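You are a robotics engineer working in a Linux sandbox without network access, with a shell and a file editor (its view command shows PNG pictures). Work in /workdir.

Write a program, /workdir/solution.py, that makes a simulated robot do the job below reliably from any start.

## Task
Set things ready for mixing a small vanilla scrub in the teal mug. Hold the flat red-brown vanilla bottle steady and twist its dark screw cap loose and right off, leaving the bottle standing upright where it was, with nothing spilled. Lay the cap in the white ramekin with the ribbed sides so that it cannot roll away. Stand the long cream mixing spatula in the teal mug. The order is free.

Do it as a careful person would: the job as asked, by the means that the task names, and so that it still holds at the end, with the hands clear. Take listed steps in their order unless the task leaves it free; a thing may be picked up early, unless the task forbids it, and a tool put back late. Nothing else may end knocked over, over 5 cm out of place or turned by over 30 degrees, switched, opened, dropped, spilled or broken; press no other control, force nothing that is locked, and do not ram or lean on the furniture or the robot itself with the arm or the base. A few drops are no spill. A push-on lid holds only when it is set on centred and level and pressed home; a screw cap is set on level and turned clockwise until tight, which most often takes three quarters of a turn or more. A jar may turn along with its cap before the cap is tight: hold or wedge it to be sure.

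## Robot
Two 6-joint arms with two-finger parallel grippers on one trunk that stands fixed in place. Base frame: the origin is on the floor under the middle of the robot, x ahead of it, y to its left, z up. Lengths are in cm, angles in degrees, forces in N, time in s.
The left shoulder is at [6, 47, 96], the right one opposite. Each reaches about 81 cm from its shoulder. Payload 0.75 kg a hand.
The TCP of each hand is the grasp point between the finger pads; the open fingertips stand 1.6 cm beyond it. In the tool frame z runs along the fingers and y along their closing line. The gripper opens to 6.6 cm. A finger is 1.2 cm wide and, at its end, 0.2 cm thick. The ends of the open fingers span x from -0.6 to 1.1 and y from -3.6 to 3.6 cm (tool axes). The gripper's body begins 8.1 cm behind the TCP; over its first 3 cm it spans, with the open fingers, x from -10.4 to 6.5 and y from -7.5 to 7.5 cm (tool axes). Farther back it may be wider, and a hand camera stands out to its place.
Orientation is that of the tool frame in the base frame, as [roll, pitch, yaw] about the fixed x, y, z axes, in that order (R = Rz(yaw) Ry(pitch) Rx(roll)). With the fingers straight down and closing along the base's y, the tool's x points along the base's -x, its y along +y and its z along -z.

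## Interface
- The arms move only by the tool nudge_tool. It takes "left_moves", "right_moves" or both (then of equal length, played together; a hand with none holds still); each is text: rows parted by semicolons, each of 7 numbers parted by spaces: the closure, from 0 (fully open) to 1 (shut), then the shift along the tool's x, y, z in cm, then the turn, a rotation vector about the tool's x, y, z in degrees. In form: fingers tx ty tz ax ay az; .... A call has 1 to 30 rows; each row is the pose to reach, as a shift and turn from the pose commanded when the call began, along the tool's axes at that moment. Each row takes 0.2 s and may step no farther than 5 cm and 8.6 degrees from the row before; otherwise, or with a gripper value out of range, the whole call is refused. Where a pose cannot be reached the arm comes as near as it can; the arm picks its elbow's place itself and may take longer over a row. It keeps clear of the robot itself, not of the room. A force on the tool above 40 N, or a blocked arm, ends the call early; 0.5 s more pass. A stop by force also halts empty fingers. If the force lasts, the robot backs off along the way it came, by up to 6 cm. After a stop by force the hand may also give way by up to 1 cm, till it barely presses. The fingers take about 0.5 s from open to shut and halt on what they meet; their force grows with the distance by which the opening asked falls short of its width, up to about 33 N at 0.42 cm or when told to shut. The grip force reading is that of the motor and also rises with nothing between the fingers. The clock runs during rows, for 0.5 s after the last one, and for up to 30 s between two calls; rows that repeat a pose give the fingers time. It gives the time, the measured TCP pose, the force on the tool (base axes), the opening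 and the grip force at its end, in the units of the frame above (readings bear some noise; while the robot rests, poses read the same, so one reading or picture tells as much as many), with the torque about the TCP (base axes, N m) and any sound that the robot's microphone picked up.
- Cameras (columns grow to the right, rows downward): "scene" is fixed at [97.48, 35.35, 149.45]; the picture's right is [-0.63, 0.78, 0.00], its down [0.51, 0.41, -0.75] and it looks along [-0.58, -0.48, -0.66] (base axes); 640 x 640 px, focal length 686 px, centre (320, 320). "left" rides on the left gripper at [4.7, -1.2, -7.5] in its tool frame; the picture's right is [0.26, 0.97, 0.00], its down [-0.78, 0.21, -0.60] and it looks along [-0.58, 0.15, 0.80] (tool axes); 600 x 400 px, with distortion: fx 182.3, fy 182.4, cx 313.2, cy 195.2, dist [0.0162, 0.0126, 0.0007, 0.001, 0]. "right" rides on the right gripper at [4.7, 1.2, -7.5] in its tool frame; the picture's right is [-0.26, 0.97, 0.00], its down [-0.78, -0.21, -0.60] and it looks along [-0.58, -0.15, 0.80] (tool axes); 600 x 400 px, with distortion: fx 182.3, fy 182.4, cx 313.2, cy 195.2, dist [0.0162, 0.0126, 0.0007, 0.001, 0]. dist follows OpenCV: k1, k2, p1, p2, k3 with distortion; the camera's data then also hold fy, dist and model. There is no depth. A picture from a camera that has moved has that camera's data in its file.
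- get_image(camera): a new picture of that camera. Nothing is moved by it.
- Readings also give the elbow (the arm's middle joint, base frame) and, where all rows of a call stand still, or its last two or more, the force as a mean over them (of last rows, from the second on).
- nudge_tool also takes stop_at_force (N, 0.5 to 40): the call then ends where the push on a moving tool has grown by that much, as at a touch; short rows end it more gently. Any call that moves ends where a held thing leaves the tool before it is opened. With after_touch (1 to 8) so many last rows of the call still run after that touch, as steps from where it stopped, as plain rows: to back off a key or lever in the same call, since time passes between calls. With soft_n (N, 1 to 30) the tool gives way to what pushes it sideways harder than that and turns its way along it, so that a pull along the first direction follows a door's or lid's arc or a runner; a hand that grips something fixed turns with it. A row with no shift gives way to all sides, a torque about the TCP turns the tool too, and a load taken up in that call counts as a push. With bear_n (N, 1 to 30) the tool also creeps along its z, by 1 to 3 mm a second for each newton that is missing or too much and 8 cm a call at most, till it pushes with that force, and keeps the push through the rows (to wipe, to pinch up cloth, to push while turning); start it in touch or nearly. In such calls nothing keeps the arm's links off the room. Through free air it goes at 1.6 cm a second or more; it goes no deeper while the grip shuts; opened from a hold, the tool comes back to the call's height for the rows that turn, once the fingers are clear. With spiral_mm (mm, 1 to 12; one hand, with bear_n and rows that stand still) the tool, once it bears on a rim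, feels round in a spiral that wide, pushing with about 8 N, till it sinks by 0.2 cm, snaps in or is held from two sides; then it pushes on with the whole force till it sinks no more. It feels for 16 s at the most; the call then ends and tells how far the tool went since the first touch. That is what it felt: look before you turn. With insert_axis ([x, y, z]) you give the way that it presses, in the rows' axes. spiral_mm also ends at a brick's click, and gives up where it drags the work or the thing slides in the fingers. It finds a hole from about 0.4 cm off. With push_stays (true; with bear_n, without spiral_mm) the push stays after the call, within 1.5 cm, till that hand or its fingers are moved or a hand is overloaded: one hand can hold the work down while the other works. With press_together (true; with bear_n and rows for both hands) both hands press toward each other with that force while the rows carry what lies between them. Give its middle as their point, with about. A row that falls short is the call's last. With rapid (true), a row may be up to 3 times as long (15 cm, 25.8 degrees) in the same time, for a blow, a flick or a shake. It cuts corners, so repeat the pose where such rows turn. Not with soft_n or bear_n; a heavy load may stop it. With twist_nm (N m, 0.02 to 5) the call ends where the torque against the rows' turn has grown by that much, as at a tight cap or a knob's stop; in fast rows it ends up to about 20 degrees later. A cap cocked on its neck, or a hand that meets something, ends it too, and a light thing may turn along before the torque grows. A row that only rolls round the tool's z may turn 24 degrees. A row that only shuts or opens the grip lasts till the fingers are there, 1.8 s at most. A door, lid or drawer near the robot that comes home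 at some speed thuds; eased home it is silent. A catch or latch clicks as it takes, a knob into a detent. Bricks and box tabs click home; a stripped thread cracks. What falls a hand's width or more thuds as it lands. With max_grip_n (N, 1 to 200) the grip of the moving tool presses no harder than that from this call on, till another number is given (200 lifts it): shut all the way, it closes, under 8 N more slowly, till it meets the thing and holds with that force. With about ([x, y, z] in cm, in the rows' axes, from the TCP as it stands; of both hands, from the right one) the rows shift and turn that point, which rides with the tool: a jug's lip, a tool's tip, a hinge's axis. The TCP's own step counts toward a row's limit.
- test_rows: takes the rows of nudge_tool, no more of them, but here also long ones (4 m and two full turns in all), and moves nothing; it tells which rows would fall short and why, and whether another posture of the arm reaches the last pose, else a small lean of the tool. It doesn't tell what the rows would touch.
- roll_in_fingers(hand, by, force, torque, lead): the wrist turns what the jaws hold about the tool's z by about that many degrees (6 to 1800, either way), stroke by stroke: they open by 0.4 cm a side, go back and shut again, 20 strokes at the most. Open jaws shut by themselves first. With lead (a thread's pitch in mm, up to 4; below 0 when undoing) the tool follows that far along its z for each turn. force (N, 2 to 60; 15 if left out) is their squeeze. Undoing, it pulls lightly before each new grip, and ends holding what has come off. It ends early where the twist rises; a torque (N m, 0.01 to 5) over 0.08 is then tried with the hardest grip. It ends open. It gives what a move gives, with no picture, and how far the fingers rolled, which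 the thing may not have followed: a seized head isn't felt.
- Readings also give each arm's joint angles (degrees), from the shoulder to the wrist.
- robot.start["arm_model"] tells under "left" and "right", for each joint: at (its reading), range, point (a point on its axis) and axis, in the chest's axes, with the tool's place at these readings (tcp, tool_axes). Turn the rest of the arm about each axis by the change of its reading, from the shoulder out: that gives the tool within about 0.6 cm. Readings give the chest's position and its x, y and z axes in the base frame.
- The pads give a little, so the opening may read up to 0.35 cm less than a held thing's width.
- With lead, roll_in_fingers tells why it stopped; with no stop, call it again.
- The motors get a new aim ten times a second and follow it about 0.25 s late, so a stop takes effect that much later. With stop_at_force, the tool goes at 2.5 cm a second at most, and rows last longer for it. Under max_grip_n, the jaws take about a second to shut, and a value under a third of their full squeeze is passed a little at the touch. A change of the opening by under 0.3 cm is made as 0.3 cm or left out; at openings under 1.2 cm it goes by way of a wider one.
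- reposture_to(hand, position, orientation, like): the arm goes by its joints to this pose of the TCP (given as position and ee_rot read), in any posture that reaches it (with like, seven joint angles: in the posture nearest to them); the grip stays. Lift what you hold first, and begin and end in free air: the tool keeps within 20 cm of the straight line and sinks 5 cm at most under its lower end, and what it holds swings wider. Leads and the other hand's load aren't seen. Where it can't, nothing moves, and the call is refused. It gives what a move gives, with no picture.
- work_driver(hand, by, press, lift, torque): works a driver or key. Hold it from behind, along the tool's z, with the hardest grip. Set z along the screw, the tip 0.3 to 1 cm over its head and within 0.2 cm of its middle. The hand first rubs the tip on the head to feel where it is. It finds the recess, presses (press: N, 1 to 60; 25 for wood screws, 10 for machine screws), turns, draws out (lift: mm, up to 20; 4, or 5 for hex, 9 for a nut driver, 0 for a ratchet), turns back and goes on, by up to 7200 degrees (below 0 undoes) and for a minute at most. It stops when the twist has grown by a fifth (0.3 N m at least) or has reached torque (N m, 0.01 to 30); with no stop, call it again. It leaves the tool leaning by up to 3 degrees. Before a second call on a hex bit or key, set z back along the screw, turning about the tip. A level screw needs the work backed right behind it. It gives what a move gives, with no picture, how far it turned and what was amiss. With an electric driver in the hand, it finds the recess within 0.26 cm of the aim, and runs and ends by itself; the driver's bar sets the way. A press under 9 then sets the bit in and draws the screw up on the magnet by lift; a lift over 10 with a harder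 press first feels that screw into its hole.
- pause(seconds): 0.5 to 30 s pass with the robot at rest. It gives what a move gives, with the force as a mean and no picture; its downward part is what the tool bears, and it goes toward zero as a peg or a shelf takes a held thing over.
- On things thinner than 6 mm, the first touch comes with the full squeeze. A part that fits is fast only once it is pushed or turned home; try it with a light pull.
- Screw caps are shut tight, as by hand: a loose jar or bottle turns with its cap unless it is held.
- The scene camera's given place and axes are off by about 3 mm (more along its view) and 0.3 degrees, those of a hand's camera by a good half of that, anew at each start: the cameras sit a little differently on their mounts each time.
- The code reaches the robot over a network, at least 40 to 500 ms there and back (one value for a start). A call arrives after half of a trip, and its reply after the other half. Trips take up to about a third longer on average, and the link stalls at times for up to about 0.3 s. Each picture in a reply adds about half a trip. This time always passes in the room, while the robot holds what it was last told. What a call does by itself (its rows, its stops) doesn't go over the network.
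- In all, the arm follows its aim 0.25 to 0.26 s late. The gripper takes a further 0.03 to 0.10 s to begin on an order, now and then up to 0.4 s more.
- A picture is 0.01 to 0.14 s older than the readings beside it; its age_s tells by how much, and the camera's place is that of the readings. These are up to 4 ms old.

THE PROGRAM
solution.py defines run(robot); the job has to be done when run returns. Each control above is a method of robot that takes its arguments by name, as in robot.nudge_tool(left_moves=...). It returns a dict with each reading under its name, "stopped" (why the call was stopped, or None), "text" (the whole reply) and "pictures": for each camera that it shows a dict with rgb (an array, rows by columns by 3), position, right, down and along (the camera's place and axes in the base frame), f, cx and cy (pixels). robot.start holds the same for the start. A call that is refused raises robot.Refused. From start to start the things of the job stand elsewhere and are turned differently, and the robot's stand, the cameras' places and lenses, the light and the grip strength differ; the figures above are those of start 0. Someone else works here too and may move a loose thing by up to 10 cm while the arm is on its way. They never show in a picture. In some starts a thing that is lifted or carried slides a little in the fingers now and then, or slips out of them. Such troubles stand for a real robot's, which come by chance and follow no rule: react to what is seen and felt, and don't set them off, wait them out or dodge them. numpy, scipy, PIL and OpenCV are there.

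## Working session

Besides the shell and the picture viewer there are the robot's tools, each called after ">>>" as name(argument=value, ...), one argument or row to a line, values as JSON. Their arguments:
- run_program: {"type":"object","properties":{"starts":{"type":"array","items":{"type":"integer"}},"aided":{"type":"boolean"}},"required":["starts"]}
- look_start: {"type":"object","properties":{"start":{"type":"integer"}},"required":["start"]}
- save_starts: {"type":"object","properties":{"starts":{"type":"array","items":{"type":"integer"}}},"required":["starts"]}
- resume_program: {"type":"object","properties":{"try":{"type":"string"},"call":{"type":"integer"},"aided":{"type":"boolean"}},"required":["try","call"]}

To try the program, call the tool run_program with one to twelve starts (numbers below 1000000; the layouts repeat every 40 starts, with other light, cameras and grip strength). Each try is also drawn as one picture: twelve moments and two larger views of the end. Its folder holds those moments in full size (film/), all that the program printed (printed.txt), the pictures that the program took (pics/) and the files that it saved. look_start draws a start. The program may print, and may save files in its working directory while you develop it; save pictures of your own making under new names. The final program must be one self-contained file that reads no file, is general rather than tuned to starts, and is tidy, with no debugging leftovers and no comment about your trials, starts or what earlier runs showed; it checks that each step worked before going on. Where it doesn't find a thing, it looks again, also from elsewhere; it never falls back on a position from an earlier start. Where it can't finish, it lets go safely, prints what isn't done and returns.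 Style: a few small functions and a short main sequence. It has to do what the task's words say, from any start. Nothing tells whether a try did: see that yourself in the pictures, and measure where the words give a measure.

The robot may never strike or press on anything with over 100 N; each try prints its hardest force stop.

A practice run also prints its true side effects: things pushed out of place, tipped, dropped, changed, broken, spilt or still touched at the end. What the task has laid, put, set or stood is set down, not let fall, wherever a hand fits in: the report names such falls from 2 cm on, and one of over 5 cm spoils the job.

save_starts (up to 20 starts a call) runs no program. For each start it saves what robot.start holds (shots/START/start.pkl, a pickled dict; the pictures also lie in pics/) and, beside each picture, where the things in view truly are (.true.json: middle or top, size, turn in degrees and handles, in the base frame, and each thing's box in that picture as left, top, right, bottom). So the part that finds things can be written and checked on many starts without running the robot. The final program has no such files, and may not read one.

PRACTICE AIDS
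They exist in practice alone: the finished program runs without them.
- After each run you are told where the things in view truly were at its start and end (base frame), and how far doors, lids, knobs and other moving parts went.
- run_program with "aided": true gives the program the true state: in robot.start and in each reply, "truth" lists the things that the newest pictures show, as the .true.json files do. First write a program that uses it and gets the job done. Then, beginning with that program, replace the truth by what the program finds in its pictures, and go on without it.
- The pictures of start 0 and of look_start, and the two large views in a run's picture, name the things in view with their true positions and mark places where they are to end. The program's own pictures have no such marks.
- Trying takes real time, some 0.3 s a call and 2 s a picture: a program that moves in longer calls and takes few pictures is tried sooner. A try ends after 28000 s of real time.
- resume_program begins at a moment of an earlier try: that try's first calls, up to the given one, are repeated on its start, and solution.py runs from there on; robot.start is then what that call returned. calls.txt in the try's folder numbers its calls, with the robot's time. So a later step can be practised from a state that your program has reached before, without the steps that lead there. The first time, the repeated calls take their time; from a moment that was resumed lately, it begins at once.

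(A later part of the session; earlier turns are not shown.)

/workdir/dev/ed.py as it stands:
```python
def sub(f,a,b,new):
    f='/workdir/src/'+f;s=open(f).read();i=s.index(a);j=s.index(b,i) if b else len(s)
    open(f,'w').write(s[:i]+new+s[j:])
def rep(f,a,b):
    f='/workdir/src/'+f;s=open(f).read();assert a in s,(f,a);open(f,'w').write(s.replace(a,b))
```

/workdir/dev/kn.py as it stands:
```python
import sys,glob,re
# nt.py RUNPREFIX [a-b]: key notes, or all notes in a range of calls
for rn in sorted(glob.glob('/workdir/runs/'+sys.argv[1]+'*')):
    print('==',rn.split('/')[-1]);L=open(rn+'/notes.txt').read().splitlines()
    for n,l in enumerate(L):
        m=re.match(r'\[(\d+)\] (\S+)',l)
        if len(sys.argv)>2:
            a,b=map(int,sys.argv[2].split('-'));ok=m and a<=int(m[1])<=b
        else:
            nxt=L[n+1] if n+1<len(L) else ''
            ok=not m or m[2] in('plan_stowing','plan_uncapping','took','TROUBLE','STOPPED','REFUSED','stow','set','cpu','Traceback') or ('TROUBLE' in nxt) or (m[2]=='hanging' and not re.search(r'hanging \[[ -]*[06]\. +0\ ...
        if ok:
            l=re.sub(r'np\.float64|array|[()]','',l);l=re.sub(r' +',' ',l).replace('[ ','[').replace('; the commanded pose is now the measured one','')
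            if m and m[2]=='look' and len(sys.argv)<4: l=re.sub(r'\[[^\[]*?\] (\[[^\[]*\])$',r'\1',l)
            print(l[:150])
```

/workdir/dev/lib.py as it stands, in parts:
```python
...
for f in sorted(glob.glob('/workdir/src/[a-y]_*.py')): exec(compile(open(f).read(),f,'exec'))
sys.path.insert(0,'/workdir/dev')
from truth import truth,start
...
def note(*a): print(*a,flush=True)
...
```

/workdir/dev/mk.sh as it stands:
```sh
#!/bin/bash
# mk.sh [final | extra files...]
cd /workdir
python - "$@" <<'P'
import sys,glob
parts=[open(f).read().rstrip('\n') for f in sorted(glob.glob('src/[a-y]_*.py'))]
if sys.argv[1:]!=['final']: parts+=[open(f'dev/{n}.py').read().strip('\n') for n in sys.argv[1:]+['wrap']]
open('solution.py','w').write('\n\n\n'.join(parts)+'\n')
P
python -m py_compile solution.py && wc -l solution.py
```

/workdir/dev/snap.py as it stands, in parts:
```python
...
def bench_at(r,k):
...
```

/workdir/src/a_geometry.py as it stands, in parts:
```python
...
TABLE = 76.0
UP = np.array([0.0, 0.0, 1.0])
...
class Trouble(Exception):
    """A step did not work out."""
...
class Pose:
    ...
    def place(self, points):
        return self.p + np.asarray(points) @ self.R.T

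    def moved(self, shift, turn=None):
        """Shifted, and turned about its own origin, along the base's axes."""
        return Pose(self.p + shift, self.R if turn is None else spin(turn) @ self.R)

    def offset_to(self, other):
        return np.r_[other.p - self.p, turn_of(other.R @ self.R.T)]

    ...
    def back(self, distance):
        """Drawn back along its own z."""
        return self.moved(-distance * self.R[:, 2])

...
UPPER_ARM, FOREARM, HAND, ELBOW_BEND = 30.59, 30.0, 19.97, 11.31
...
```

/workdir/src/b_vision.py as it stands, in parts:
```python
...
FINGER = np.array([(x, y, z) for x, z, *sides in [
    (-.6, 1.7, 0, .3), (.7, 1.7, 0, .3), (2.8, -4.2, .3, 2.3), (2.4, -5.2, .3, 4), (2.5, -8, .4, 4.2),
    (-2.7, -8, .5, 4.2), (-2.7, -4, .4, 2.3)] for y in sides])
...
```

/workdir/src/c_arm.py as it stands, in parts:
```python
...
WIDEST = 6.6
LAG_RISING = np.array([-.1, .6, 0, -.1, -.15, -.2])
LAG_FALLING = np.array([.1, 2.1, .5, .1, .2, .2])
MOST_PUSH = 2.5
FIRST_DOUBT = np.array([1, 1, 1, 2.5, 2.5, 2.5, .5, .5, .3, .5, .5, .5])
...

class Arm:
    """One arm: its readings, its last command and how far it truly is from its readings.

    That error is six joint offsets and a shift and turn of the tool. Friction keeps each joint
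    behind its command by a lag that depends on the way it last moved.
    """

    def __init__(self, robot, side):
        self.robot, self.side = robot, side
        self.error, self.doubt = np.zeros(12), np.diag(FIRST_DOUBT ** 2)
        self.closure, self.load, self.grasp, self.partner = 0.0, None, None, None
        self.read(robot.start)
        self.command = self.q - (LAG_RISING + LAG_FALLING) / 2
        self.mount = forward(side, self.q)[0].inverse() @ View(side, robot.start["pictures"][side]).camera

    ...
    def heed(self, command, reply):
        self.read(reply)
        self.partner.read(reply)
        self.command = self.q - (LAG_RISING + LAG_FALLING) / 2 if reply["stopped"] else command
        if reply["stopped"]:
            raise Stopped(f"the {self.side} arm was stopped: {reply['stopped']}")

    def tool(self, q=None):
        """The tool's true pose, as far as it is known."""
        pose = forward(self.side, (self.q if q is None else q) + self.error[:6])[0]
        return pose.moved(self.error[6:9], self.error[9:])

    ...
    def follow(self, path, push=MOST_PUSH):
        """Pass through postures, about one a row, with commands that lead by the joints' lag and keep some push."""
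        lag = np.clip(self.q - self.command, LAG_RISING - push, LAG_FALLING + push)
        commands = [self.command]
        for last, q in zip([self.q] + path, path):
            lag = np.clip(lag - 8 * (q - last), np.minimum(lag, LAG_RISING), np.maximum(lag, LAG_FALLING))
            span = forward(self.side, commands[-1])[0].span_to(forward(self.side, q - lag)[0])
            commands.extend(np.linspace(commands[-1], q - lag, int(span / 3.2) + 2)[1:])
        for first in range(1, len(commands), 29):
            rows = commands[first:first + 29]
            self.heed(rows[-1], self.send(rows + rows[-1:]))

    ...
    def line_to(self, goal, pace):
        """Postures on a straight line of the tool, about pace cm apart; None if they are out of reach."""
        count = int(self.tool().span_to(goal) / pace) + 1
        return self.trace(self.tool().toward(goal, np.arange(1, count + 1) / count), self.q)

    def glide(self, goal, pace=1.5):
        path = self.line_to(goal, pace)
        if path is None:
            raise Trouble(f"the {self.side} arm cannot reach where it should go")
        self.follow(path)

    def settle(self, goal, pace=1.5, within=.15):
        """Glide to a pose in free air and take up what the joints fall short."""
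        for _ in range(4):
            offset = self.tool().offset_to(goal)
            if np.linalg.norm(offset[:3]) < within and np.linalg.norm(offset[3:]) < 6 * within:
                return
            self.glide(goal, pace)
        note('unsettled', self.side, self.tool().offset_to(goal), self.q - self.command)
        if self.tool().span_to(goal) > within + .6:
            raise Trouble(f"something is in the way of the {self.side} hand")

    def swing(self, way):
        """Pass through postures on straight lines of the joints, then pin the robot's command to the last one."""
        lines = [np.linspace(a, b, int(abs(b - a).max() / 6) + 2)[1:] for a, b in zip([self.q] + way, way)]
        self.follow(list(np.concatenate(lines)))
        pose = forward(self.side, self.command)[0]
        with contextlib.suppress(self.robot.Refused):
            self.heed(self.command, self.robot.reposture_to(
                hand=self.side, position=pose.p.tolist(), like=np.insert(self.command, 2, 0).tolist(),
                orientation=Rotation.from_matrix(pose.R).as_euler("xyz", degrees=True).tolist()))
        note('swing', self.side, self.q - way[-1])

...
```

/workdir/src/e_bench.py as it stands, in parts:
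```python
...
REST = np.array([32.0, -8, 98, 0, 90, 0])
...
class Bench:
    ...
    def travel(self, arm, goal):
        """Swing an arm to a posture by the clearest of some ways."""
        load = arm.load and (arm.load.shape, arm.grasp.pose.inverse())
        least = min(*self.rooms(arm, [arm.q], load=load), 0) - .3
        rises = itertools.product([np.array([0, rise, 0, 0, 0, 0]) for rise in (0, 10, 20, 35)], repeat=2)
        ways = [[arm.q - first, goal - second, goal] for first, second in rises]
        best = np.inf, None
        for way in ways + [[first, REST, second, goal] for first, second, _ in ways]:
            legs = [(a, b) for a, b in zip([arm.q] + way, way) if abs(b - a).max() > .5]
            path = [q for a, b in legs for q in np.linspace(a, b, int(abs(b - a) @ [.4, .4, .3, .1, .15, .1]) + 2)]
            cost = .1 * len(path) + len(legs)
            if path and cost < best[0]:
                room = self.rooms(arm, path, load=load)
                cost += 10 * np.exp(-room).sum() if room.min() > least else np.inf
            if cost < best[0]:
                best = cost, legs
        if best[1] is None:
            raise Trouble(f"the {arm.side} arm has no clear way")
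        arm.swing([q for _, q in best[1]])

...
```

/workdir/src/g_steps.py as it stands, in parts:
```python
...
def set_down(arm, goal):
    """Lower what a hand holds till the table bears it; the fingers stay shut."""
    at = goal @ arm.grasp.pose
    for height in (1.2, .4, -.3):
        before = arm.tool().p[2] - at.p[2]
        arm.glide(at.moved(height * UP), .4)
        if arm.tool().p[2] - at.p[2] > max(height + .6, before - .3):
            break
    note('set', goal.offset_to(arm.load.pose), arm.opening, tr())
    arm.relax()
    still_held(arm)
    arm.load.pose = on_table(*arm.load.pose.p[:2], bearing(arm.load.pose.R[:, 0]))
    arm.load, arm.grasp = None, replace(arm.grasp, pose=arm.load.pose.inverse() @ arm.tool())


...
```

```bash
cd /workdir/dev; cat > /tmp/e.py <<'E'
import sys;sys.path.insert(0,'/workdir/dev')
from ed import *
rep('c_arm.py','''LAG_RISING = np.array([-.1, .6, 0, -.1, -.15, -.2])
LAG_FALLING = np.array([.1, 2.1, .5, .1, .2, .2])
''','')
rep('c_arm.py','''class Arm:
    """One arm: its readings, its last command and how far it truly is from its readings.

    That error is six joint offsets and a shift and turn of the tool. Friction keeps each joint
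    behind its command by a lag that depends on the way it last moved.
    """
''','''def lags(q):
    """How far weight and friction keep each joint off its command while its angle rises, and while it falls."""
    burden = math.sin(math.radians(q[1] + ELBOW_BEND))
    return np.array([[-.1, .5, 0, -.1, -.15, -.2], [.1, 1.55 + 1.5 * burden, .55, .1, .2, .2]])


class Arm:
    """One arm: its readings, its last command and how far it truly is from its readings.

    That error is six joint offsets and a shift and turn of the tool.
    """
''')
rep('c_arm.py','self.command = self.q - (LAG_RISING + LAG_FALLING) / 2\n','self.command = self.q - lags(self.q).mean(0)\n')
rep('c_arm.py','self.q - (LAG_RISING + LAG_FALLING) / 2 if','self.q - lags(self.q).mean(0) if')
sub('c_arm.py','        lag = np.clip(self.q - self.command','            span = ','''        rising, falling = lags(self.q)
        lag = self.q - self.command
        kept = np.clip([lag - rising, lag - falling], [[-push], [0]], [[0], [push]])
        commands = [self.command]
        for last, q in zip([self.q] + path, path):
            lag = np.clip(lag - 8 * (q - last), *(lags(q) + kept))
            kept = np.clip(lag - lags(q), [kept[0], 0 * q], [0 * q, kept[1]])
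''')
sub('c_arm.py','        for _ in range(4):\n            offset','    def swing','''        for slack in within + np.array([0, 0, 0, 0, .2, .4, .6]):
            offset = self.tool().offset_to(goal)
            if np.linalg.norm(offset[:3]) < slack and np.linalg.norm(offset[3:]) < 6 * slack:
                return
            if slack > within: note('unsettled', self.side, offset, self.q - self.command)
            self.glide(goal, pace)
        raise Trouble(f"something is in the way of the {self.side} hand")

''')
sub('e_bench.py','        rises = itertools.product([np','            legs = ','''        rises = [np.array([0, rise, 0, 0, 0, 0]) for rise in (0, 10, 20, 35)]
        starts = [arm.q] + (arm.line_to(arm.tool().back(5), 9) or [])
        best = np.inf, None
        for detour, start, first, second in itertools.product(([], [REST]), starts, rises, rises):
            way = [start, start - first, *detour, goal - second, goal]
''')
sub('g_steps.py','    at = goal @ arm.grasp.pose\n    for height in (1.2',"    note('set'",'''    at = goal @ arm.grasp.pose
    lowest = max(-.3, TABLE - .1 - at.place(FINGER)[:, 2].min())
    with contextlib.suppress(Stopped):
        for height in lowest + np.array([1.5, .7, 0]):
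            before = arm.tool().p[2] - at.p[2]
            arm.glide(at.moved(height * UP), .4)
            if arm.tool().p[2] - at.p[2] > max(height + .6, before - .3):
                break
''')
rep('g_steps.py','"""Lower what a hand holds till the table bears it; the fingers stay shut."""','"""Lower what a hand holds till the table bears it or the fingertips; the fingers stay shut."""')
E
python /tmp/e.py; sed -n '/def follow/,/def relax/p' ../src/c_arm.py; cat snap.py lib.py; python kn.py 024_start43 | tail -12
```

```text
    def follow(self, path, push=MOST_PUSH):
        """Pass through postures, about one a row, with commands that lead by the joints' lag and keep some push."""
        rising, falling = lags(self.q)
        lag = self.q - self.command
        kept = np.clip([lag - rising, lag - falling], [[-push], [0]], [[0], [push]])
        commands = [self.command]
        for last, q in zip([self.q] + path, path):
            lag = np.clip(lag - 8 * (q - last), *(lags(q) + kept))
            kept = np.clip(lag - lags(q), [kept[0], 0 * q], [0 * q, kept[1]])
            span = forward(self.side, commands[-1])[0].span_to(forward(self.side, q - lag)[0])
            commands.extend(np.linspace(commands[-1], q - lag, int(span / 3.2) + 2)[1:])
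        for first in range(1, len(commands), 29):
            rows = commands[first:first + 29]
            self.heed(rows[-1], self.send(rows + rows[-1:]))

    def relax(self):
from lib import *
import lib,functools
@functools.lru_cache(2)
def run_data(r):
    rn=glob.glob('/workdir/runs/'+r.replace('_','_start',1) if 'start' not in r else '/workdir/runs/'+r)[0]
    return pickle.load(open(rn+'/log.pkl','rb')),pickle.load(open(rn+'/snaps.pkl','rb'))
def runs(*pre): return [p.split('/')[-1] for x in pre for p in sorted(glob.glob('/workdir/runs/'+x+'*'))]
def bench_at(r,k):
    L,S=run_data(r);k0=max(j for j in S if j<=k);s=S[k0];b=Bench(R0(L[0][2]));T=lambda t:t and Thing(t[0],Pose(t[1],t[2]))
    b.things={n:T(t) for n,t in s['things'].items()};b.stowed=set(s['stowed']);b.clutter=[T(t) for t in s['clutter']]
    b.handle,b.depth,b.shapes,b.tried=T(s['handle']),s['depth'],dict(s['shapes']),set(s['tried'])
    for h,a in b.arms.items():
        d=s['arms'][h];a.error,a.doubt,a.q,a.opening,a.closure,a.command=(d[n] for n in('error','doubt','q','opening','closure','command'))
        a.load=b.things.get(d['load']);a.grasp=d['grasp'] and Grasp(Pose(*d['grasp'][:2]),*d['grasp'][2:],0)
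    class R:
        j=k0
        def get_image(s,camera):
            while not(L[s.j][0]=='get_image' and L[s.j][1]['camera']==camera): s.j+=1
            return L[s.j][2]
    b.robot=R();return b,s
def truth_at(r,k):
    L,S=run_data(r)
    return {t['name']:t for t in next(o['truth'] for n,_,o in L[k::-1] if 'truth' in o)}
import glob,sys,pickle,json,time
for f in sorted(glob.glob('/workdir/src/[a-y]_*.py')): exec(compile(open(f).read(),f,'exec'))
sys.path.insert(0,'/workdir/dev')
from truth import truth,start
from mont import mont
np.set_printoptions(precision=2,suppress=True,linewidth=200)
def q6(o,h): return np.delete(o[h+'_joint angles'],2)
def true_things(T):
    if isinstance(T,list): T={t['name']:t for t in T}
    D={}
    for k,n,sh in [('bottle','vanilla extract bottle','capped'),('mug','mug','mug'),('ramekin','ramekin','ramekin'),('spatula','mixing spatula','spatula')]:
        if n not in T: continue
        t=T[n];c=np.array(t['centre'][:2])
        if k=='mug': c=c-1.87*rz(t['yaw'])[:2,0]
        D[k]=Thing(sh,on_table(*c,t['yaw']))
    return D
def read_pose(o,h): return Pose(np.array(o[h+'_position']),Rotation.from_euler('xyz',o[h+'_ee_rot'],degrees=True).as_matrix())
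def mkview(o,name):
    v=View(name,o['pictures'][name])
    for h in SIDE:
        if h==name: v.hide_fingers(read_pose(o,h),o[h+'_grip_width'])
        else: v.hide_balls(arm_balls(h,*forward(h,q6(o,h)),o[h+'_grip_width']))
    return v
def draw(v,things,scale=1,mask=True):
    im=cv2.resize(v.rgb[...,::-1].astype(np.uint8),None,fx=scale,fy=scale,interpolation=cv2.INTER_CUBIC)
    if mask:
        cs,_=cv2.findContours(cv2.resize(v.hidden,None,fx=scale,fy=scale),cv2.RETR_LIST,cv2.CHAIN_APPROX_SIMPLE);cv2.drawContours(im,cs,-1,(255,100,0),1)
    for t in things:
        P,N=outline(v,t,90)
        for u in v.project(t.pose.place(P)): cv2.circle(im,tuple(int(x) for x in np.rint((u+.5)*scale-.5)),0 if scale<2 else 1,(0,0,255),-1)
    return im
def note(*a): print(*a,flush=True)
def true_clutter(i):
    T=truth(i);e=T['eucalyptus oil bottle'];a=e['yaw']+70;o=np.array([*e['centre'][:2],0])
    tf=lambda x,y:(o+rz(a)@[x-51.5,y-12.5,0])[:2]
    C=[Thing(s,on_table(*tf(x,y))) for s,x,y in[('vial',51.5,12.5),('jar',55.5,0),('jar',63,11.5),('vial',60,-11.5),('vial',63.5,-18.5),('jar',75.5,-2.6)]]
    L=(GRID-o)@rz(a)+[51.5,12.5,0]
    return C,np.minimum(L[...,0]-20.5,20-L[...,1]).clip(0)
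class R0:
    def __init__(s,st): s.start=st
def true_bench(i):
    b=Bench(R0(start(i)));b.things=true_things(truth(i));b.clutter,b.depth=true_clutter(i);m=b.things['mug'].pose
    b.handle=Thing('handle',Pose(m.p+5.7*m.R[:,0],m.R))
    for a in b.arms.values(): a.q=REST.copy()
    return b
[126] took spatula 1.26 [0.34 0.19 -0.63 -0.17 -0.76 0.21] ext [44.2, 9.6, 81.1] -179.0 cap [32.0, 16.3, 77.5] 117.0 pat [58.5, 17.4, 76.2] 133.0
[130] put_in inf 35.2 [52. 17. 76.]
[137] set [0.25 -0.07 -0.19 -0.24 -0.62 0.04] 1.24 ext [44.2, 9.6, 81.1] -179.0 cap [32.0, 16.3, 77.5] 117.0 pat [51.6, 17.2, 76.5] 162.0
[143] plan_stowing 10.5 spatula 'left', -4.0, 0.0, None, None
[150] missing? left spatula 35 0.06
[150] TROUBLE the spatula is no longer where it was
[182] plan_stowing 38.5 spatula 'left', -3.0, 20.0, None, None
[194] took spatula 1.13 [0.41 0.03 -0.12 -0.46 -0.45 0.4 ] ext [44.2, 9.6, 81.1] -179.0 cap [32.0, 16.3, 77.5] 117.0 pat [57.0, 12.2, 76.3] 164.0
[213] stow [0.05 0.04 0.09 0.03 -0.03 0.13] ext [44.2, 9.6, 81.1] -179.0 cap [32.0, 16.3, 77.5] 117.0 pat [61.7, -8.2, 85.9] 141.0
[218] look left [-0.35 1.3 -0.93 -0.28 3.45 -2.45 1.95 -0.68 0.92 -0.47 0.22 -0.2 ] None
[219] TROUBLE the left arm has no clear way
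[253] cpu 48
```

```bash
cd /workdir/dev; cat > /tmp/e.py <<'E'
import sys;sys.path.insert(0,'/workdir/dev')
from ed import *
sub('c_arm.py','        rising, falling = lags(self.q)\n','            span = ','''        lag = np.clip(self.q - self.command, *(lags(self.q) + [[-push], [push]]))
        commands = [self.command]
        for last, q in zip([self.q] + path, path):
            rising, falling = lags(q)
            lag = np.clip(lag - 8 * (q - last), np.minimum(lag, rising), np.maximum(lag, falling))
''')
E
python /tmp/e.py; cat > t1.py <<'E'
from snap import *
b,s=bench_at('024_43',219);a=b.arms['left'];print(b.stowed,list(b.things))
a.swing=lambda way:print(np.array(way))
t=time.time();b.travel(a,REST);print(time.time()-t,a.q)
E
python t1.py; cd ..; bash dev/mk.sh
```

```text
{'cap', 'spatula'} ['mug', 'bottle', 'ramekin']
[[ 49.07  44.8   93.7   13.2  -48.12  -6.11]
 [ 49.07   9.8   93.7   13.2  -48.12  -6.11]
 [ 32.    -8.    98.     0.    90.     0.  ]]
0.9426546096801758 [ 48.2  52.2  78.1  14.1 -40.   -8.1]
1717 solution.py
```

>>> run_program(
  starts=[76,41,47,48,50,51],
  aided=true,
)

```text
start 76: the program ran to its end; ended at 456 s after 197 calls; force stops 1, the hardest at 42 N; side effects: none; picture: runs/025_start76/film.png
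truly, at the start (base frame, cm): vanilla extract bottle middle [43.7, 2.9, 81.1], turned -84.0 degrees; vanilla cap middle [43.7, 2.9, 85.8], turned -84.0 degrees; table ramekin top [31.4, 20.0, 76.8], turned 91.0 degrees; mixing spatula middle [44.0, 17.5, 76.2], turned -69.0 degrees; mug middle [33.1, -7.3, 80.7], turned -149.0 degrees; ramekin middle [31.4, 20.0, 78.3], turned 91.0 degrees; lid middle [51.5, 17.5, 83.4], turned -70.0 degrees; lid middle [60.0, -6.5, 83.4], turned -105.0 degrees; gift jar lid middle [55.5, 5.0, 81.1], turned -90.0 degrees; tea tree oil bottle middle [60.0, -6.5, 80.0], turned -105.0 degrees; lid middle [63.5, -13.5, 83.4], turned -80.0 degrees; eucalyptus oil bottle middle [51.5, 17.5, 80.0], turned -70.0 degrees; small gift jar middle [55.5, 5.0, 78.8], turned -90.0 degrees; lavender oil bottle middle [63.5, -13.5, 80.0], turned -80.0 degrees; metal screw band middle [58.5, -30.1, 76.8], turned -60.0 degrees; gift jar lid middle [63.0, 16.5, 81.1], turned -50.0 degrees
truly, at the end (base frame, cm): vanilla extract bottle middle [44.0, 2.7, 81.1], turned -83.0 degrees; vanilla cap middle [31.4, 19.8, 77.5], turned -131.0 degrees; table ramekin top [31.4, 20.0, 76.8], turned 91.0 degrees; mixing spatula middle [34.3, -8.4, 83.9], turned 85.0 degrees; mug middle [33.1, -7.3, 80.7], turned -149.0 degrees; ramekin middle [31.4, 20.0, 78.3], turned 91.0 degrees; lid middle [51.5, 17.5, 83.4], turned -70.0 degrees; eucalyptus oil bottle middle [51.5, 17.5, 80.0], turned -70.0 degrees; metal screw band middle [58.5, -30.1, 76.8], turned -60.0 degrees; flat metal lid middle [58.5, -30.2, 76.1], turned -76.0 degrees; honey bottle middle [61.6, -40.9, 78.8], turned -66.0 degrees; gift jar lid middle [63.0, 16.5, 81.1], turned -50.0 degrees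; lid middle [63.5, -13.5, 83.4], turned -80.0 degrees; gift jar lid middle [55.5, 5.0, 81.1], turned -90.0 degrees; lid middle [60.0, -6.5, 83.4], turned -105.0 degrees; quilted glass jar middle [61.1, -49.9, 81.1], turned -90.0 degrees
truly, parts that move: honey flip lid turns from 0 (shut) to 165 (open) degrees: 0 at the start, 0 to 0 on the way, 0 at the end; dial turns from 0 (shut) to 355 (open) degrees: 0 at the start, 0 to 0 on the way, 0 at the end
Done.

start 41: the program ran to its end; ended at 269 s after 164 calls; force stops 0; side effects: none; picture: runs/025_start41/film.png
truly, at the start (base frame, cm): vanilla extract bottle middle [45.2, 3.2, 81.1], turned -81.0 degrees; vanilla cap middle [45.2, 3.2, 85.8], turned -81.0 degrees; table ramekin top [34.5, 13.2, 76.8], turned -156.0 degrees; mixing spatula middle [47.5, 18.1, 76.2], turned 132.0 degrees; mug middle [50.5, -9.1, 80.7], turned 164.0 degrees; lid middle [48.8, 24.0, 83.4], turned -25.0 degrees; eucalyptus oil bottle middle [48.8, 24.0, 80.0], turned -25.0 degrees; ramekin middle [34.5, 13.2, 78.3], turned -156.0 degrees; gift jar lid middle [57.6, 31.5, 81.1], turned -5.0 degrees; gift jar lid middle [60.5, 18.0, 81.1], turned -45.0 degrees; small gift jar middle [57.6, 31.5, 78.8], turned -5.0 degrees; small gift jar middle [60.5, 18.0, 78.8], turned -45.0 degrees; lid middle [71.8, 13.1, 83.4], turned -60.0 degrees
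truly, at the end (base frame, cm): vanilla extract bottle middle [45.2, 3.3, 81.1], turned -81.0 degrees; vanilla cap middle [34.5, 12.9, 77.5], turned -52.0 degrees; table ramekin top [34.5, 13.2, 76.8], turned -156.0 degrees; mixing spatula middle [54.0, -10.4, 83.9], turned 152.0 degrees; mug middle [50.5, -9.1, 80.7], turned 164.0 degrees; lid middle [48.8, 24.0, 83.4], turned -25.0 degrees; eucalyptus oil bottle middle [48.8, 24.0, 80.0], turned -25.0 degrees; ramekin middle [34.5, 13.2, 78.3], turned -156.0 degrees; gift jar lid middle [57.6, 31.5, 81.1], turned -5.0 degrees; small gift jar middle [57.6, 31.5, 78.8], turned -5.0 degrees; gift jar lid middle [60.5, 18.0, 81.1], turned -45.0 degrees
truly, parts that move: dial turns from 0 (shut) to 355 (open) degrees: 0 at the start, 0 to 0 on the way, 0 at the end
Done.

start 47: the program ran to its end; ended at 283 s after 175 calls; force stops 0; side effects: none; picture: runs/025_start47/film.png
truly, at the start (base frame, cm): vanilla extract bottle middle [45.1, 5.5, 81.1], turned -92.0 degrees; vanilla cap middle [45.1, 5.5, 85.8], turned -92.0 degrees; table ramekin top [35.3, -0.1, 76.8], turned -166.0 degrees; mixing spatula middle [51.8, 14.0, 76.2], turned 140.0 degrees; mug middle [59.2, -8.5, 80.7], turned 45.0 degrees; ramekin middle [35.3, -0.1, 78.3], turned -166.0 degrees; lid middle [48.8, 24.0, 83.4], turned -25.0 degrees; eucalyptus oil bottle middle [48.8, 24.0, 80.0], turned -25.0 degrees; gift jar lid middle [60.5, 18.0, 81.1], turned -45.0 degrees
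truly, at the end (base frame, cm): vanilla extract bottle middle [45.3, 6.1, 81.1], turned -92.0 degrees; vanilla cap middle [35.4, 0.6, 78.0], turned 62.0 degrees; mixing spatula middle [59.2, -11.3, 83.9], turned 132.0 degrees; mug middle [59.2, -8.5, 80.7], turned 45.0 degrees; lid middle [48.8, 24.0, 83.4], turned -25.0 degrees; eucalyptus oil bottle middle [48.8, 24.0, 80.0], turned -25.0 degrees; gift jar lid middle [57.6, 31.5, 81.1], turned -5.0 degrees; small gift jar middle [57.6, 31.5, 78.8], turned -5.0 degrees; gift jar lid middle [60.5, 18.0, 81.1], turned -45.0 degrees; small gift jar middle [60.5, 18.0, 78.8], turned -45.0 degrees; ramekin middle [35.0, 0.3, 78.3], turned -160.0 degrees
truly, parts that move: dial turns from 0 (shut) to 355 (open) degrees: 0 at the start, 0 to 0 on the way, 0 at the end
Done.

start 48: the program ran to its end; ended at 418 s after 264 calls; force stops 0; side effects: none; picture: runs/025_start48/film.png
truly, at the start (base frame, cm): vanilla extract bottle middle [44.2, -0.9, 81.1], turned -85.0 degrees; vanilla cap middle [44.2, -0.9, 85.8], turned -85.0 degrees; table ramekin top [28.0, 5.9, 76.8], turned -123.0 degrees; mixing spatula middle [41.6, 11.9, 76.2], turned -59.0 degrees; mug middle [40.5, -11.2, 80.7], turned 150.0 degrees; ramekin middle [28.0, 5.9, 78.3], turned -123.0 degrees; lid middle [51.5, 12.5, 83.4], turned -70.0 degrees; eucalyptus oil bottle middle [51.5, 12.5, 80.0], turned -70.0 degrees; gift jar lid middle [55.5, 0.0, 81.1], turned -90.0 degrees; small gift jar middle [55.5, 0.0, 78.8], turned -90.0 degrees; gift jar lid middle [63.0, 11.5, 81.1], turned -50.0 degrees; small gift jar middle [63.0, 11.5, 78.8], turned -50.0 degrees; lid middle [60.0, -11.5, 83.4], turned -105.0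 degrees; tea tree oil bottle middle [60.0, -11.5, 80.0], turned -105.0 degrees; lid middle [63.5, -18.5, 83.4], turned -80.0 degrees
truly, at the end (base frame, cm): vanilla extract bottle middle [44.6, -0.9, 81.1], turned -84.0 degrees; vanilla cap middle [27.9, 6.0, 77.5], turned 86.0 degrees; table ramekin top [28.0, 5.9, 76.8], turned -123.0 degrees; mixing spatula middle [42.8, -14.0, 83.9], turned 107.0 degrees; mug middle [40.5, -11.2, 80.7], turned 150.0 degrees; lid middle [51.5, 12.5, 83.4], turned -70.0 degrees; eucalyptus oil bottle middle [51.5, 12.5, 80.0], turned -70.0 degrees; ramekin middle [28.0, 5.9, 78.3], turned -123.0 degrees; metal screw band middle [58.5, -35.2, 76.8], turned -60.0 degrees; flat metal lid middle [58.5, -35.2, 76.1], turned -76.0 degrees; lid middle [63.5, -18.5, 83.4], turned -80.0 degrees; lid middle [60.0, -11.5, 83.4], turned -105.0 degrees; honey bottle middle [61.6, -45.9, 78.8], turned -66.0 degrees; lavender oil bottle middle [63.5, -18.5, 80.0], turned -80.0 degrees; tea tree oil bottle middle [60.0, -11.5, 80.0], turned -105.0 degrees; gift jar lid middle [63.0, 11.5, 81.1], turned -50.0 degrees
Trouble: the left arm was stopped: stopped in row 11 (left hand): the held thing left the tool; the commanded pose is now the measured one
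Trouble: the left arm was stopped: stopped in row 7 (left hand): the held thing left the tool; the commanded pose is now the measured one
Done.

start 50: the program ran to its end; ended at 387 s after 210 calls; force stops 0; side effects: none; picture: runs/025_start50/film.png
truly, at the start (base frame, cm): vanilla extract bottle middle [46.8, -27.0, 81.1], turned 90.0 degrees; vanilla cap middle [46.8, -27.0, 85.8], turned 90.0 degrees; table ramekin top [34.2, -15.2, 76.8], turned -156.0 degrees; mixing spatula middle [53.7, -20.0, 76.2], turned 0.0 degrees; mug middle [46.5, -42.0, 80.7], turned 34.0 degrees; lid middle [65.0, -36.5, 83.4], turned -105.0 degrees; gift jar lid middle [60.5, -25.0, 81.1], turned -90.0 degrees; lid middle [68.5, -43.5, 83.4], turned -80.0 degrees; ramekin middle [34.2, -15.2, 78.3], turned -156.0 degrees
truly, at the end (base frame, cm): vanilla extract bottle middle [46.6, -26.9, 81.1], turned 90.0 degrees; vanilla cap middle [34.9, -15.7, 77.5], turned 164.0 degrees; table ramekin top [34.2, -15.2, 76.8], turned -156.0 degrees; mixing spatula middle [46.9, -42.4, 83.9], turned -158.0 degrees; mug middle [46.5, -42.0, 80.7], turned 34.0 degrees; ramekin middle [34.2, -15.2, 78.3], turned -156.0 degrees; lid middle [56.5, -12.5, 83.4], turned -70.0 degrees; gift jar lid middle [60.5, -25.0, 81.1], turned -90.0 degrees; lid middle [65.0, -36.5, 83.4], turned -105.0 degrees; small gift jar middle [60.5, -25.0, 78.8], turned -90.0 degrees; eucalyptus oil bottle middle [56.5, -12.5, 80.0], turned -70.0 degrees; tea tree oil bottle middle [65.0, -36.5, 80.0], turned -105.0 degrees; lid middle [68.5, -43.5, 83.4], turned -80.0 degrees
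truly, parts that move: dial turns from 0 (shut) to 355 (open) degrees: 0 at the start, 0 to 0 on the way, 0 at the end
Done.

start 51: the program ran to its end; ended at 429 s after 240 calls; force stops 0; side effects: none; picture: runs/025_start51/film.png
truly, at the start (base frame, cm): vanilla extract bottle middle [46.1, 9.4, 81.1], turned -151.0 degrees; vanilla cap middle [46.1, 9.4, 85.8], turned -151.0 degrees; table ramekin top [25.9, 19.7, 76.8], turned -132.0 degrees; mixing spatula middle [48.7, 15.0, 76.2], turned 0.0 degrees; mug middle [37.7, -5.0, 80.7], turned 9.0 degrees; ramekin middle [25.9, 19.7, 78.3], turned -132.0 degrees; lid middle [60.0, -1.5, 83.4], turned -105.0 degrees; lid middle [51.5, 22.5, 83.4], turned -70.0 degrees; lid middle [63.5, -8.5, 83.4], turned -80.0 degrees; gift jar lid middle [55.5, 10.0, 81.1], turned -90.0 degrees; tea tree oil bottle middle [60.0, -1.5, 80.0], turned -105.0 degrees; eucalyptus oil bottle middle [51.5, 22.5, 80.0], turned -70.0 degrees; small gift jar middle [55.5, 10.0, 78.8], turned -90.0 degrees; lavender oil bottle middle [63.5, -8.5, 80.0], turned -80.0 degrees; metal screw band middle [58.5, -25.1, 76.8], turned -60.0 degrees; flat metal lid middle [58.5, -25.2, 76.1], turned -76.0 degrees
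truly, at the end (base frame, cm): vanilla extract bottle middle [46.1, 9.4, 81.1], turned -151.0 degrees; vanilla cap middle [24.9, 19.7, 77.5], turned 132.0 degrees; table ramekin top [25.9, 19.7, 76.8], turned -132.0 degrees; mixing spatula middle [37.7, -6.2, 83.9], turned 153.0 degrees; mug middle [37.7, -5.0, 80.7], turned 9.0 degrees; lid middle [51.5, 22.5, 83.4], turned -70.0 degrees; ramekin middle [25.9, 19.7, 78.3], turned -132.0 degrees; eucalyptus oil bottle middle [51.5, 22.5, 80.0], turned -70.0 degrees; gift jar lid middle [55.5, 10.0, 81.1], turned -90.0 degrees; honey bottle middle [61.6, -35.9, 78.8], turned -66.0 degrees; metal screw band middle [58.5, -25.1, 76.8], turned -60.0 degrees; gift jar lid middle [63.0, 21.5, 81.1], turned -50.0 degrees; flat metal lid middle [58.5, -25.2, 76.1], turned -76.0 degrees; quilted glass jar middle [61.1, -44.9, 81.1], turned -90.0 degrees; small gift jar middle [55.5, 10.0, 78.8], turned -90.0 degrees; small gift jar middle [63.0, 21.5, 78.8], turned -50.0 degrees
Trouble: the spatula is no longer where it was
Done.
```

```bash
cd /workdir/dev; python kn.py 025_start47; python kn.py 025_start48; python kn.py 025_start76;  python kn.py 025_start51; python kn.py 025_start50; grep -c unsettled ../runs/025*/notes.txt
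```

```text
== 025_start47
[29] plan_uncapping 54.7 'right', 2.5, 68.0, [0., 0., 0.], True
[49] took capped 2.46 [0.19 -0.15 0.1 0.03 -0.77 0.06] ext [45.1, 5.5, 81.1] -92.0 cap [45.0, 5.5, 85.8] -92.0 pat [51.8, 14.0, 76.2] 140.0
[107] REFUSED reposture_to it found no way there; nothing moved
[117] stow [0.06 0.01 0.18 -0.06 -0.45 0.08] ext [45.3, 6.0, 81.1] -92.0 cap [36.0, -0.3, 78.2] 10.0 pat [51.8, 14.0, 76.2] 140.0
[132] plan_stowing 63.9 spatula 'left', -3.0, 0.0, None, None
[146] took spatula 1.06 [0.42 0.62 -0.07 0.48 -0.63 0.78] ext [45.3, 6.1, 81.1] -92.0 cap [35.4, 0.6, 78.0] 62.0 pat [52.2, 14.6, 76.3] 140.0
[155] hanging [0. -1.5] 0.00 [34. 6309. 178.] [-15. 7196. 156.]
[165] stow [0.09 0. 0.36 0.01 -0.55 -0.14] ext [45.3, 6.1, 81.1] -92.0 pat [58.7, -10.8, 87.1] 117.0
[175] cpu 24
== 025_start48
[29] plan_uncapping 56.8 'left', 2.5, 52.0, [0., 0., 0.], True
[41] took capped 2.5 [-0.06 -0.1 -0.09 0.25 -0.02 -0.16] ext [44.2, -0.9, 81.1] -85.0 cap [44.2, -0.9, 85.8] -85.0 pat [41.6, 11.9, 76.2] -59.0
[107] stow [-0.16 -0.04 -0.27 -0.31 0.25 0.34] ext [44.6, -0.9, 81.1] -84.0 cap [27.9, 5.9, 77.9] 87.0 pat [41.6, 11.9, 76.2] -59.0
[122] plan_stowing 5.0 spatula 'left', -4.0, 0.0, None, None
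[134] took spatula 1.15 [-0.2 -0.42 -0.24 -0.62 0.14 -0.39] ext [44.6, -0.9, 81.1] -84.0 cap [27.9, 6.0, 77.5] 86.0 pat [41.3, 11.6, 76.3] -58.0
[135] STOPPED nudge_tool stopped in row 11 left hand: the held thing left the tool
[135] TROUBLE the left arm was stopped: stopped in row 11 left hand: the held thing left the tool
[168] plan_stowing 4.7 spatula 'left', -6.0, 0.0, None, None
[182] took spatula 1.23 [-0.46 -0.41 -0.22 -0.4 0.15 -0.4 ] ext [44.6, -0.9, 81.1] -84.0 cap [27.9, 6.0, 77.5] 86.0 pat [39.1, 15.4, 76.3] -60.0
[183] STOPPED nudge_tool stopped in row 7 left hand: the held thing left the tool
[183] TROUBLE the left arm was stopped: stopped in row 7 left hand: the held thing left the tool
[216] plan_stowing 6.6 spatula 'left', -4.0, 0.0, None, None
[227] took spatula 1.15 [-0.2 -0.29 -0.16 -0.11 0.1 -0.42] ext [44.6, -0.9, 81.1] -84.0 cap [27.9, 6.0, 77.5] 86.0 pat [39.0, 16.2, 76.3] -59.0
[254] stow [0.18 0.27 -0.34 -0.1 -0.14 0.31] ext [44.6, -0.9, 81.1] -84.0 cap [27.9, 6.0, 77.5] 86.0 pat [42.6, -13.7, 84.8] 100.0
[264] cpu 54
== 025_start76
[29] plan_uncapping 76.4 'left', 2.5, 52.0, [-2., -1., -0.], True
[42] took capped 2.48 [-0.11 0.1 0.07 0.17 0.08 -0.16] ext [43.8, 3.0, 81.1] -83.0 cap [43.9, 3.0, 85.8] -83.0 pat [44.0, 17.5, 76.2] -69.0
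[47] set [0.35 -0.13 0.07 -0.48 -0.55 0.3 ] 2.48 ext [41.9, 1.8, 81.1] -88.0 cap [41.9, 1.9, 85.8] -88.0 pat [44.0, 17.5, 76.2] -69.0
[105] set [0.06 -0.13 -0.08 -0.22 -0.24 -0.21] 2.47 ext [44.0, 2.7, 81.1] -83.0 cap [32.8, -30.3, 106.7] -126.0 pat [44.0, 17.5, 76.2] -69.0
[112] put_in inf 85.0 [32. -31. 76.]
[117] set [-0.12 0.01 0.57 0.14 0.14 0.72] 2.23 ext [44.0, 2.7, 81.1] -83.0 cap [32.1, -31.1, 77.4] -65.0 pat [44.0, 17.5, 76.2] -69.0
[123] plan_stowing 71.4 cap 'right', 0.0, 20.0, None, None
[133] STOPPED nudge_tool stopped in row 4 right hand: the force on the tool passed its limit at 42 N the readings are from after the stop
[134] took cap 2.14 [-0.01 -0.16 0.18 0.22 -0.15 0.09] ext [44.0, 2.7, 81.1] -83.0 cap [32.0, -31.1, 76.8] -66.0 pat [44.0, 17.5, 76.2] -69.0
[135] put_in 68.0 77.1 [32. -31. 76.]
[148] stow [0.24 0.18 0.86 0.66 -0.22 -0.3 ] ext [44.0, 2.7, 81.1] -83.0 cap [32.5, 21.8, 78.8] 86.0 pat [44.0, 17.5, 76.2] -69.0
[156] plan_stowing 2.4 spatula 'left', -4.0, 0.0, None, None
[167] took spatula 1.16 [-0.31 -0.32 -0.15 -0.09 0.08 -0.27] ext [44.0, 2.7, 81.1] -83.0 cap [31.4, 19.8, 77.5] -131.0 pat [43.8, 17.3, 76.3] -68.0
[187] stow [0.01 -0. -0.05 0.01 -0.04 -0.08] ext [44.0, 2.7, 81.1] -83.0 cap [31.4, 19.8, 77.5] -131.0 pat [34.3, -8.5, 85.4] 83.0
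[197] cpu 167
== 025_start51
[29] plan_uncapping 122.8 'left', 4.6, 60.0, [-6., -4., -30.], True
[41] took capped 4.56 [0.05 -0.03 0.17 0.12 -0.31 -0.15] ext [46.1, 9.4, 81.1] -151.0 cap [46.1, 9.4, 85.8] -151.0 pat [48.7, 15.0, 76.2] 0.0
[46] set [0.19 -0.16 0.06 -0.44 -0.13 0.07] 4.56 ext [40.5, 4.8, 81.1] -179.0 cap [40.5, 4.9, 85.8] -179.0 pat [48.7, 15.0, 76.2] 0.0
[105] set [0.09 -0.13 0.08 -0.38 -0.37 -0.19] 4.54 ext [46.1, 9.2, 81.1] -150.0 cap [32.0, -30.8, 107.6] 129.0 pat [48.7, 15.0, 76.2] 0.0
[112] put_in inf 84.4 [32. -15. 76.]
[117] set [0.02 0.17 0.89 0.47 -0.3 0.16] 2.1 ext [46.1, 9.4, 81.1] -151.0 cap [31.2, -14.8, 77.9] 99.0 pat [48.7, 15.0, 76.2] 0.0
[123] plan_stowing 41.9 cap 'left', -0.0, 40.0, None, None
[138] took cap 2.19 [0.05 -0.31 -0.01 -0.8 0.11 -0.03] ext [46.1, 9.4, 81.1] -151.0 cap [31.3, -15.4, 76.8] 105.0 pat [48.7, 15.0, 76.2] 0.0
[152] stow [-0.01 -0.01 -0.11 0. 0.15 0.28] ext [46.1, 9.4, 81.1] -151.0 cap [25.8, 19.7, 78.2] 125.0 pat [48.7, 15.0, 76.2] 0.0
[160] plan_stowing 8.0 spatula 'left', -6.0, 30.0, None, None
[167] missing? left spatula 61 0.01
[167] TROUBLE the spatula is no longer where it was
[199] plan_stowing 1.8 spatula 'left', -4.0, 0.0, None, None
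[211] took spatula 1.19 [0.19 0.36 -0.46 0.3 -0.11 0.6 ] ext [46.1, 9.4, 81.1] -151.0 cap [24.9, 19.7, 77.5] 132.0 pat [43.1, 18.6, 76.3] -1.0
[230] stow [-0.14 -0.15 -0.11 0. 0.12 -0.13] ext [46.1, 9.4, 81.1] -151.0 cap [24.9, 19.7, 77.5] 132.0 pat [37.5, -6.0, 85.2] 159.0
[240] cpu 123
== 025_start50
[29] plan_uncapping 146.4 'right', 2.5, 0.0, [-2., 14., 0.], False
[42] took capped 2.46 [0.01 -0.09 -0.13 -0.05 0.06 -0.18] ext [46.6, -27.0, 81.1] 90.0 cap [46.6, -27.0, 85.8] 90.0 pat [53.7, -20.0, 76.2] 0.0
[47] set [-0.08 -0.03 -0.12 0.02 0.12 0.13] 2.46 ext [44.3, -13.0, 81.1] 90.0 cap [44.3, -13.0, 85.8] 90.0 pat [53.7, -20.0, 76.2] 0.0
[53] plan_uncapping 19.2 'left', 2.5, 60.0, [0., 0., 0.], True
[72] took capped 2.46 [0.23 -0.04 0.73 -0.76 -0.81 0.14] ext [44.3, -13.0, 81.2] 90.0 cap [44.3, -13.0, 85.9] 90.0 pat [53.7, -20.0, 76.2] 0.0
[131] stow [-0.1 0.04 -0.06 -0.12 0.01 -0.34] ext [44.3, -13.4, 81.1] 91.0 cap [34.4, -15.3, 78.3] 169.0 pat [53.7, -20.0, 76.2] 0.0
[155] took bottle 2.46 [0.09 0.03 -0.11 -0.15 0.01 -0.23] ext [44.2, -13.3, 81.1] 91.0 cap [34.9, -15.7, 77.5] 164.0 pat [53.7, -20.0, 76.2] 0.0
[160] set [0.09 0.05 -0.09 0.12 -0.11 0.17] 2.46 ext [46.6, -27.0, 81.1] 90.0 cap [34.9, -15.7, 77.5] 164.0 pat [53.7, -20.0, 76.2] 0.0
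[166] plan_stowing 26.1 spatula 'right', -5.0, 20.0, None, None
[180] took spatula 1.23 [0.09 -0.15 -0.01 -0.21 -0.1 -0.12] ext [46.6, -26.9, 81.1] 90.0 cap [34.9, -15.7, 77.5] 164.0 pat [53.8, -20.0, 76.2] 0.0
[200] stow [-0.03 -0.03 0.03 0.02 -0.05 -0. ] ext [46.6, -26.9, 81.1] 90.0 cap [34.9, -15.7, 77.5] 164.0 pat [46.9, -42.2, 85.0] -160.0
[210] cpu 72
../runs/025_start41/notes.txt:0
../runs/025_start47/notes.txt:2
../runs/025_start48/notes.txt:1
../runs/025_start50/notes.txt:1
../runs/025_start51/notes.txt:0
../runs/025_start76/notes.txt:0
```

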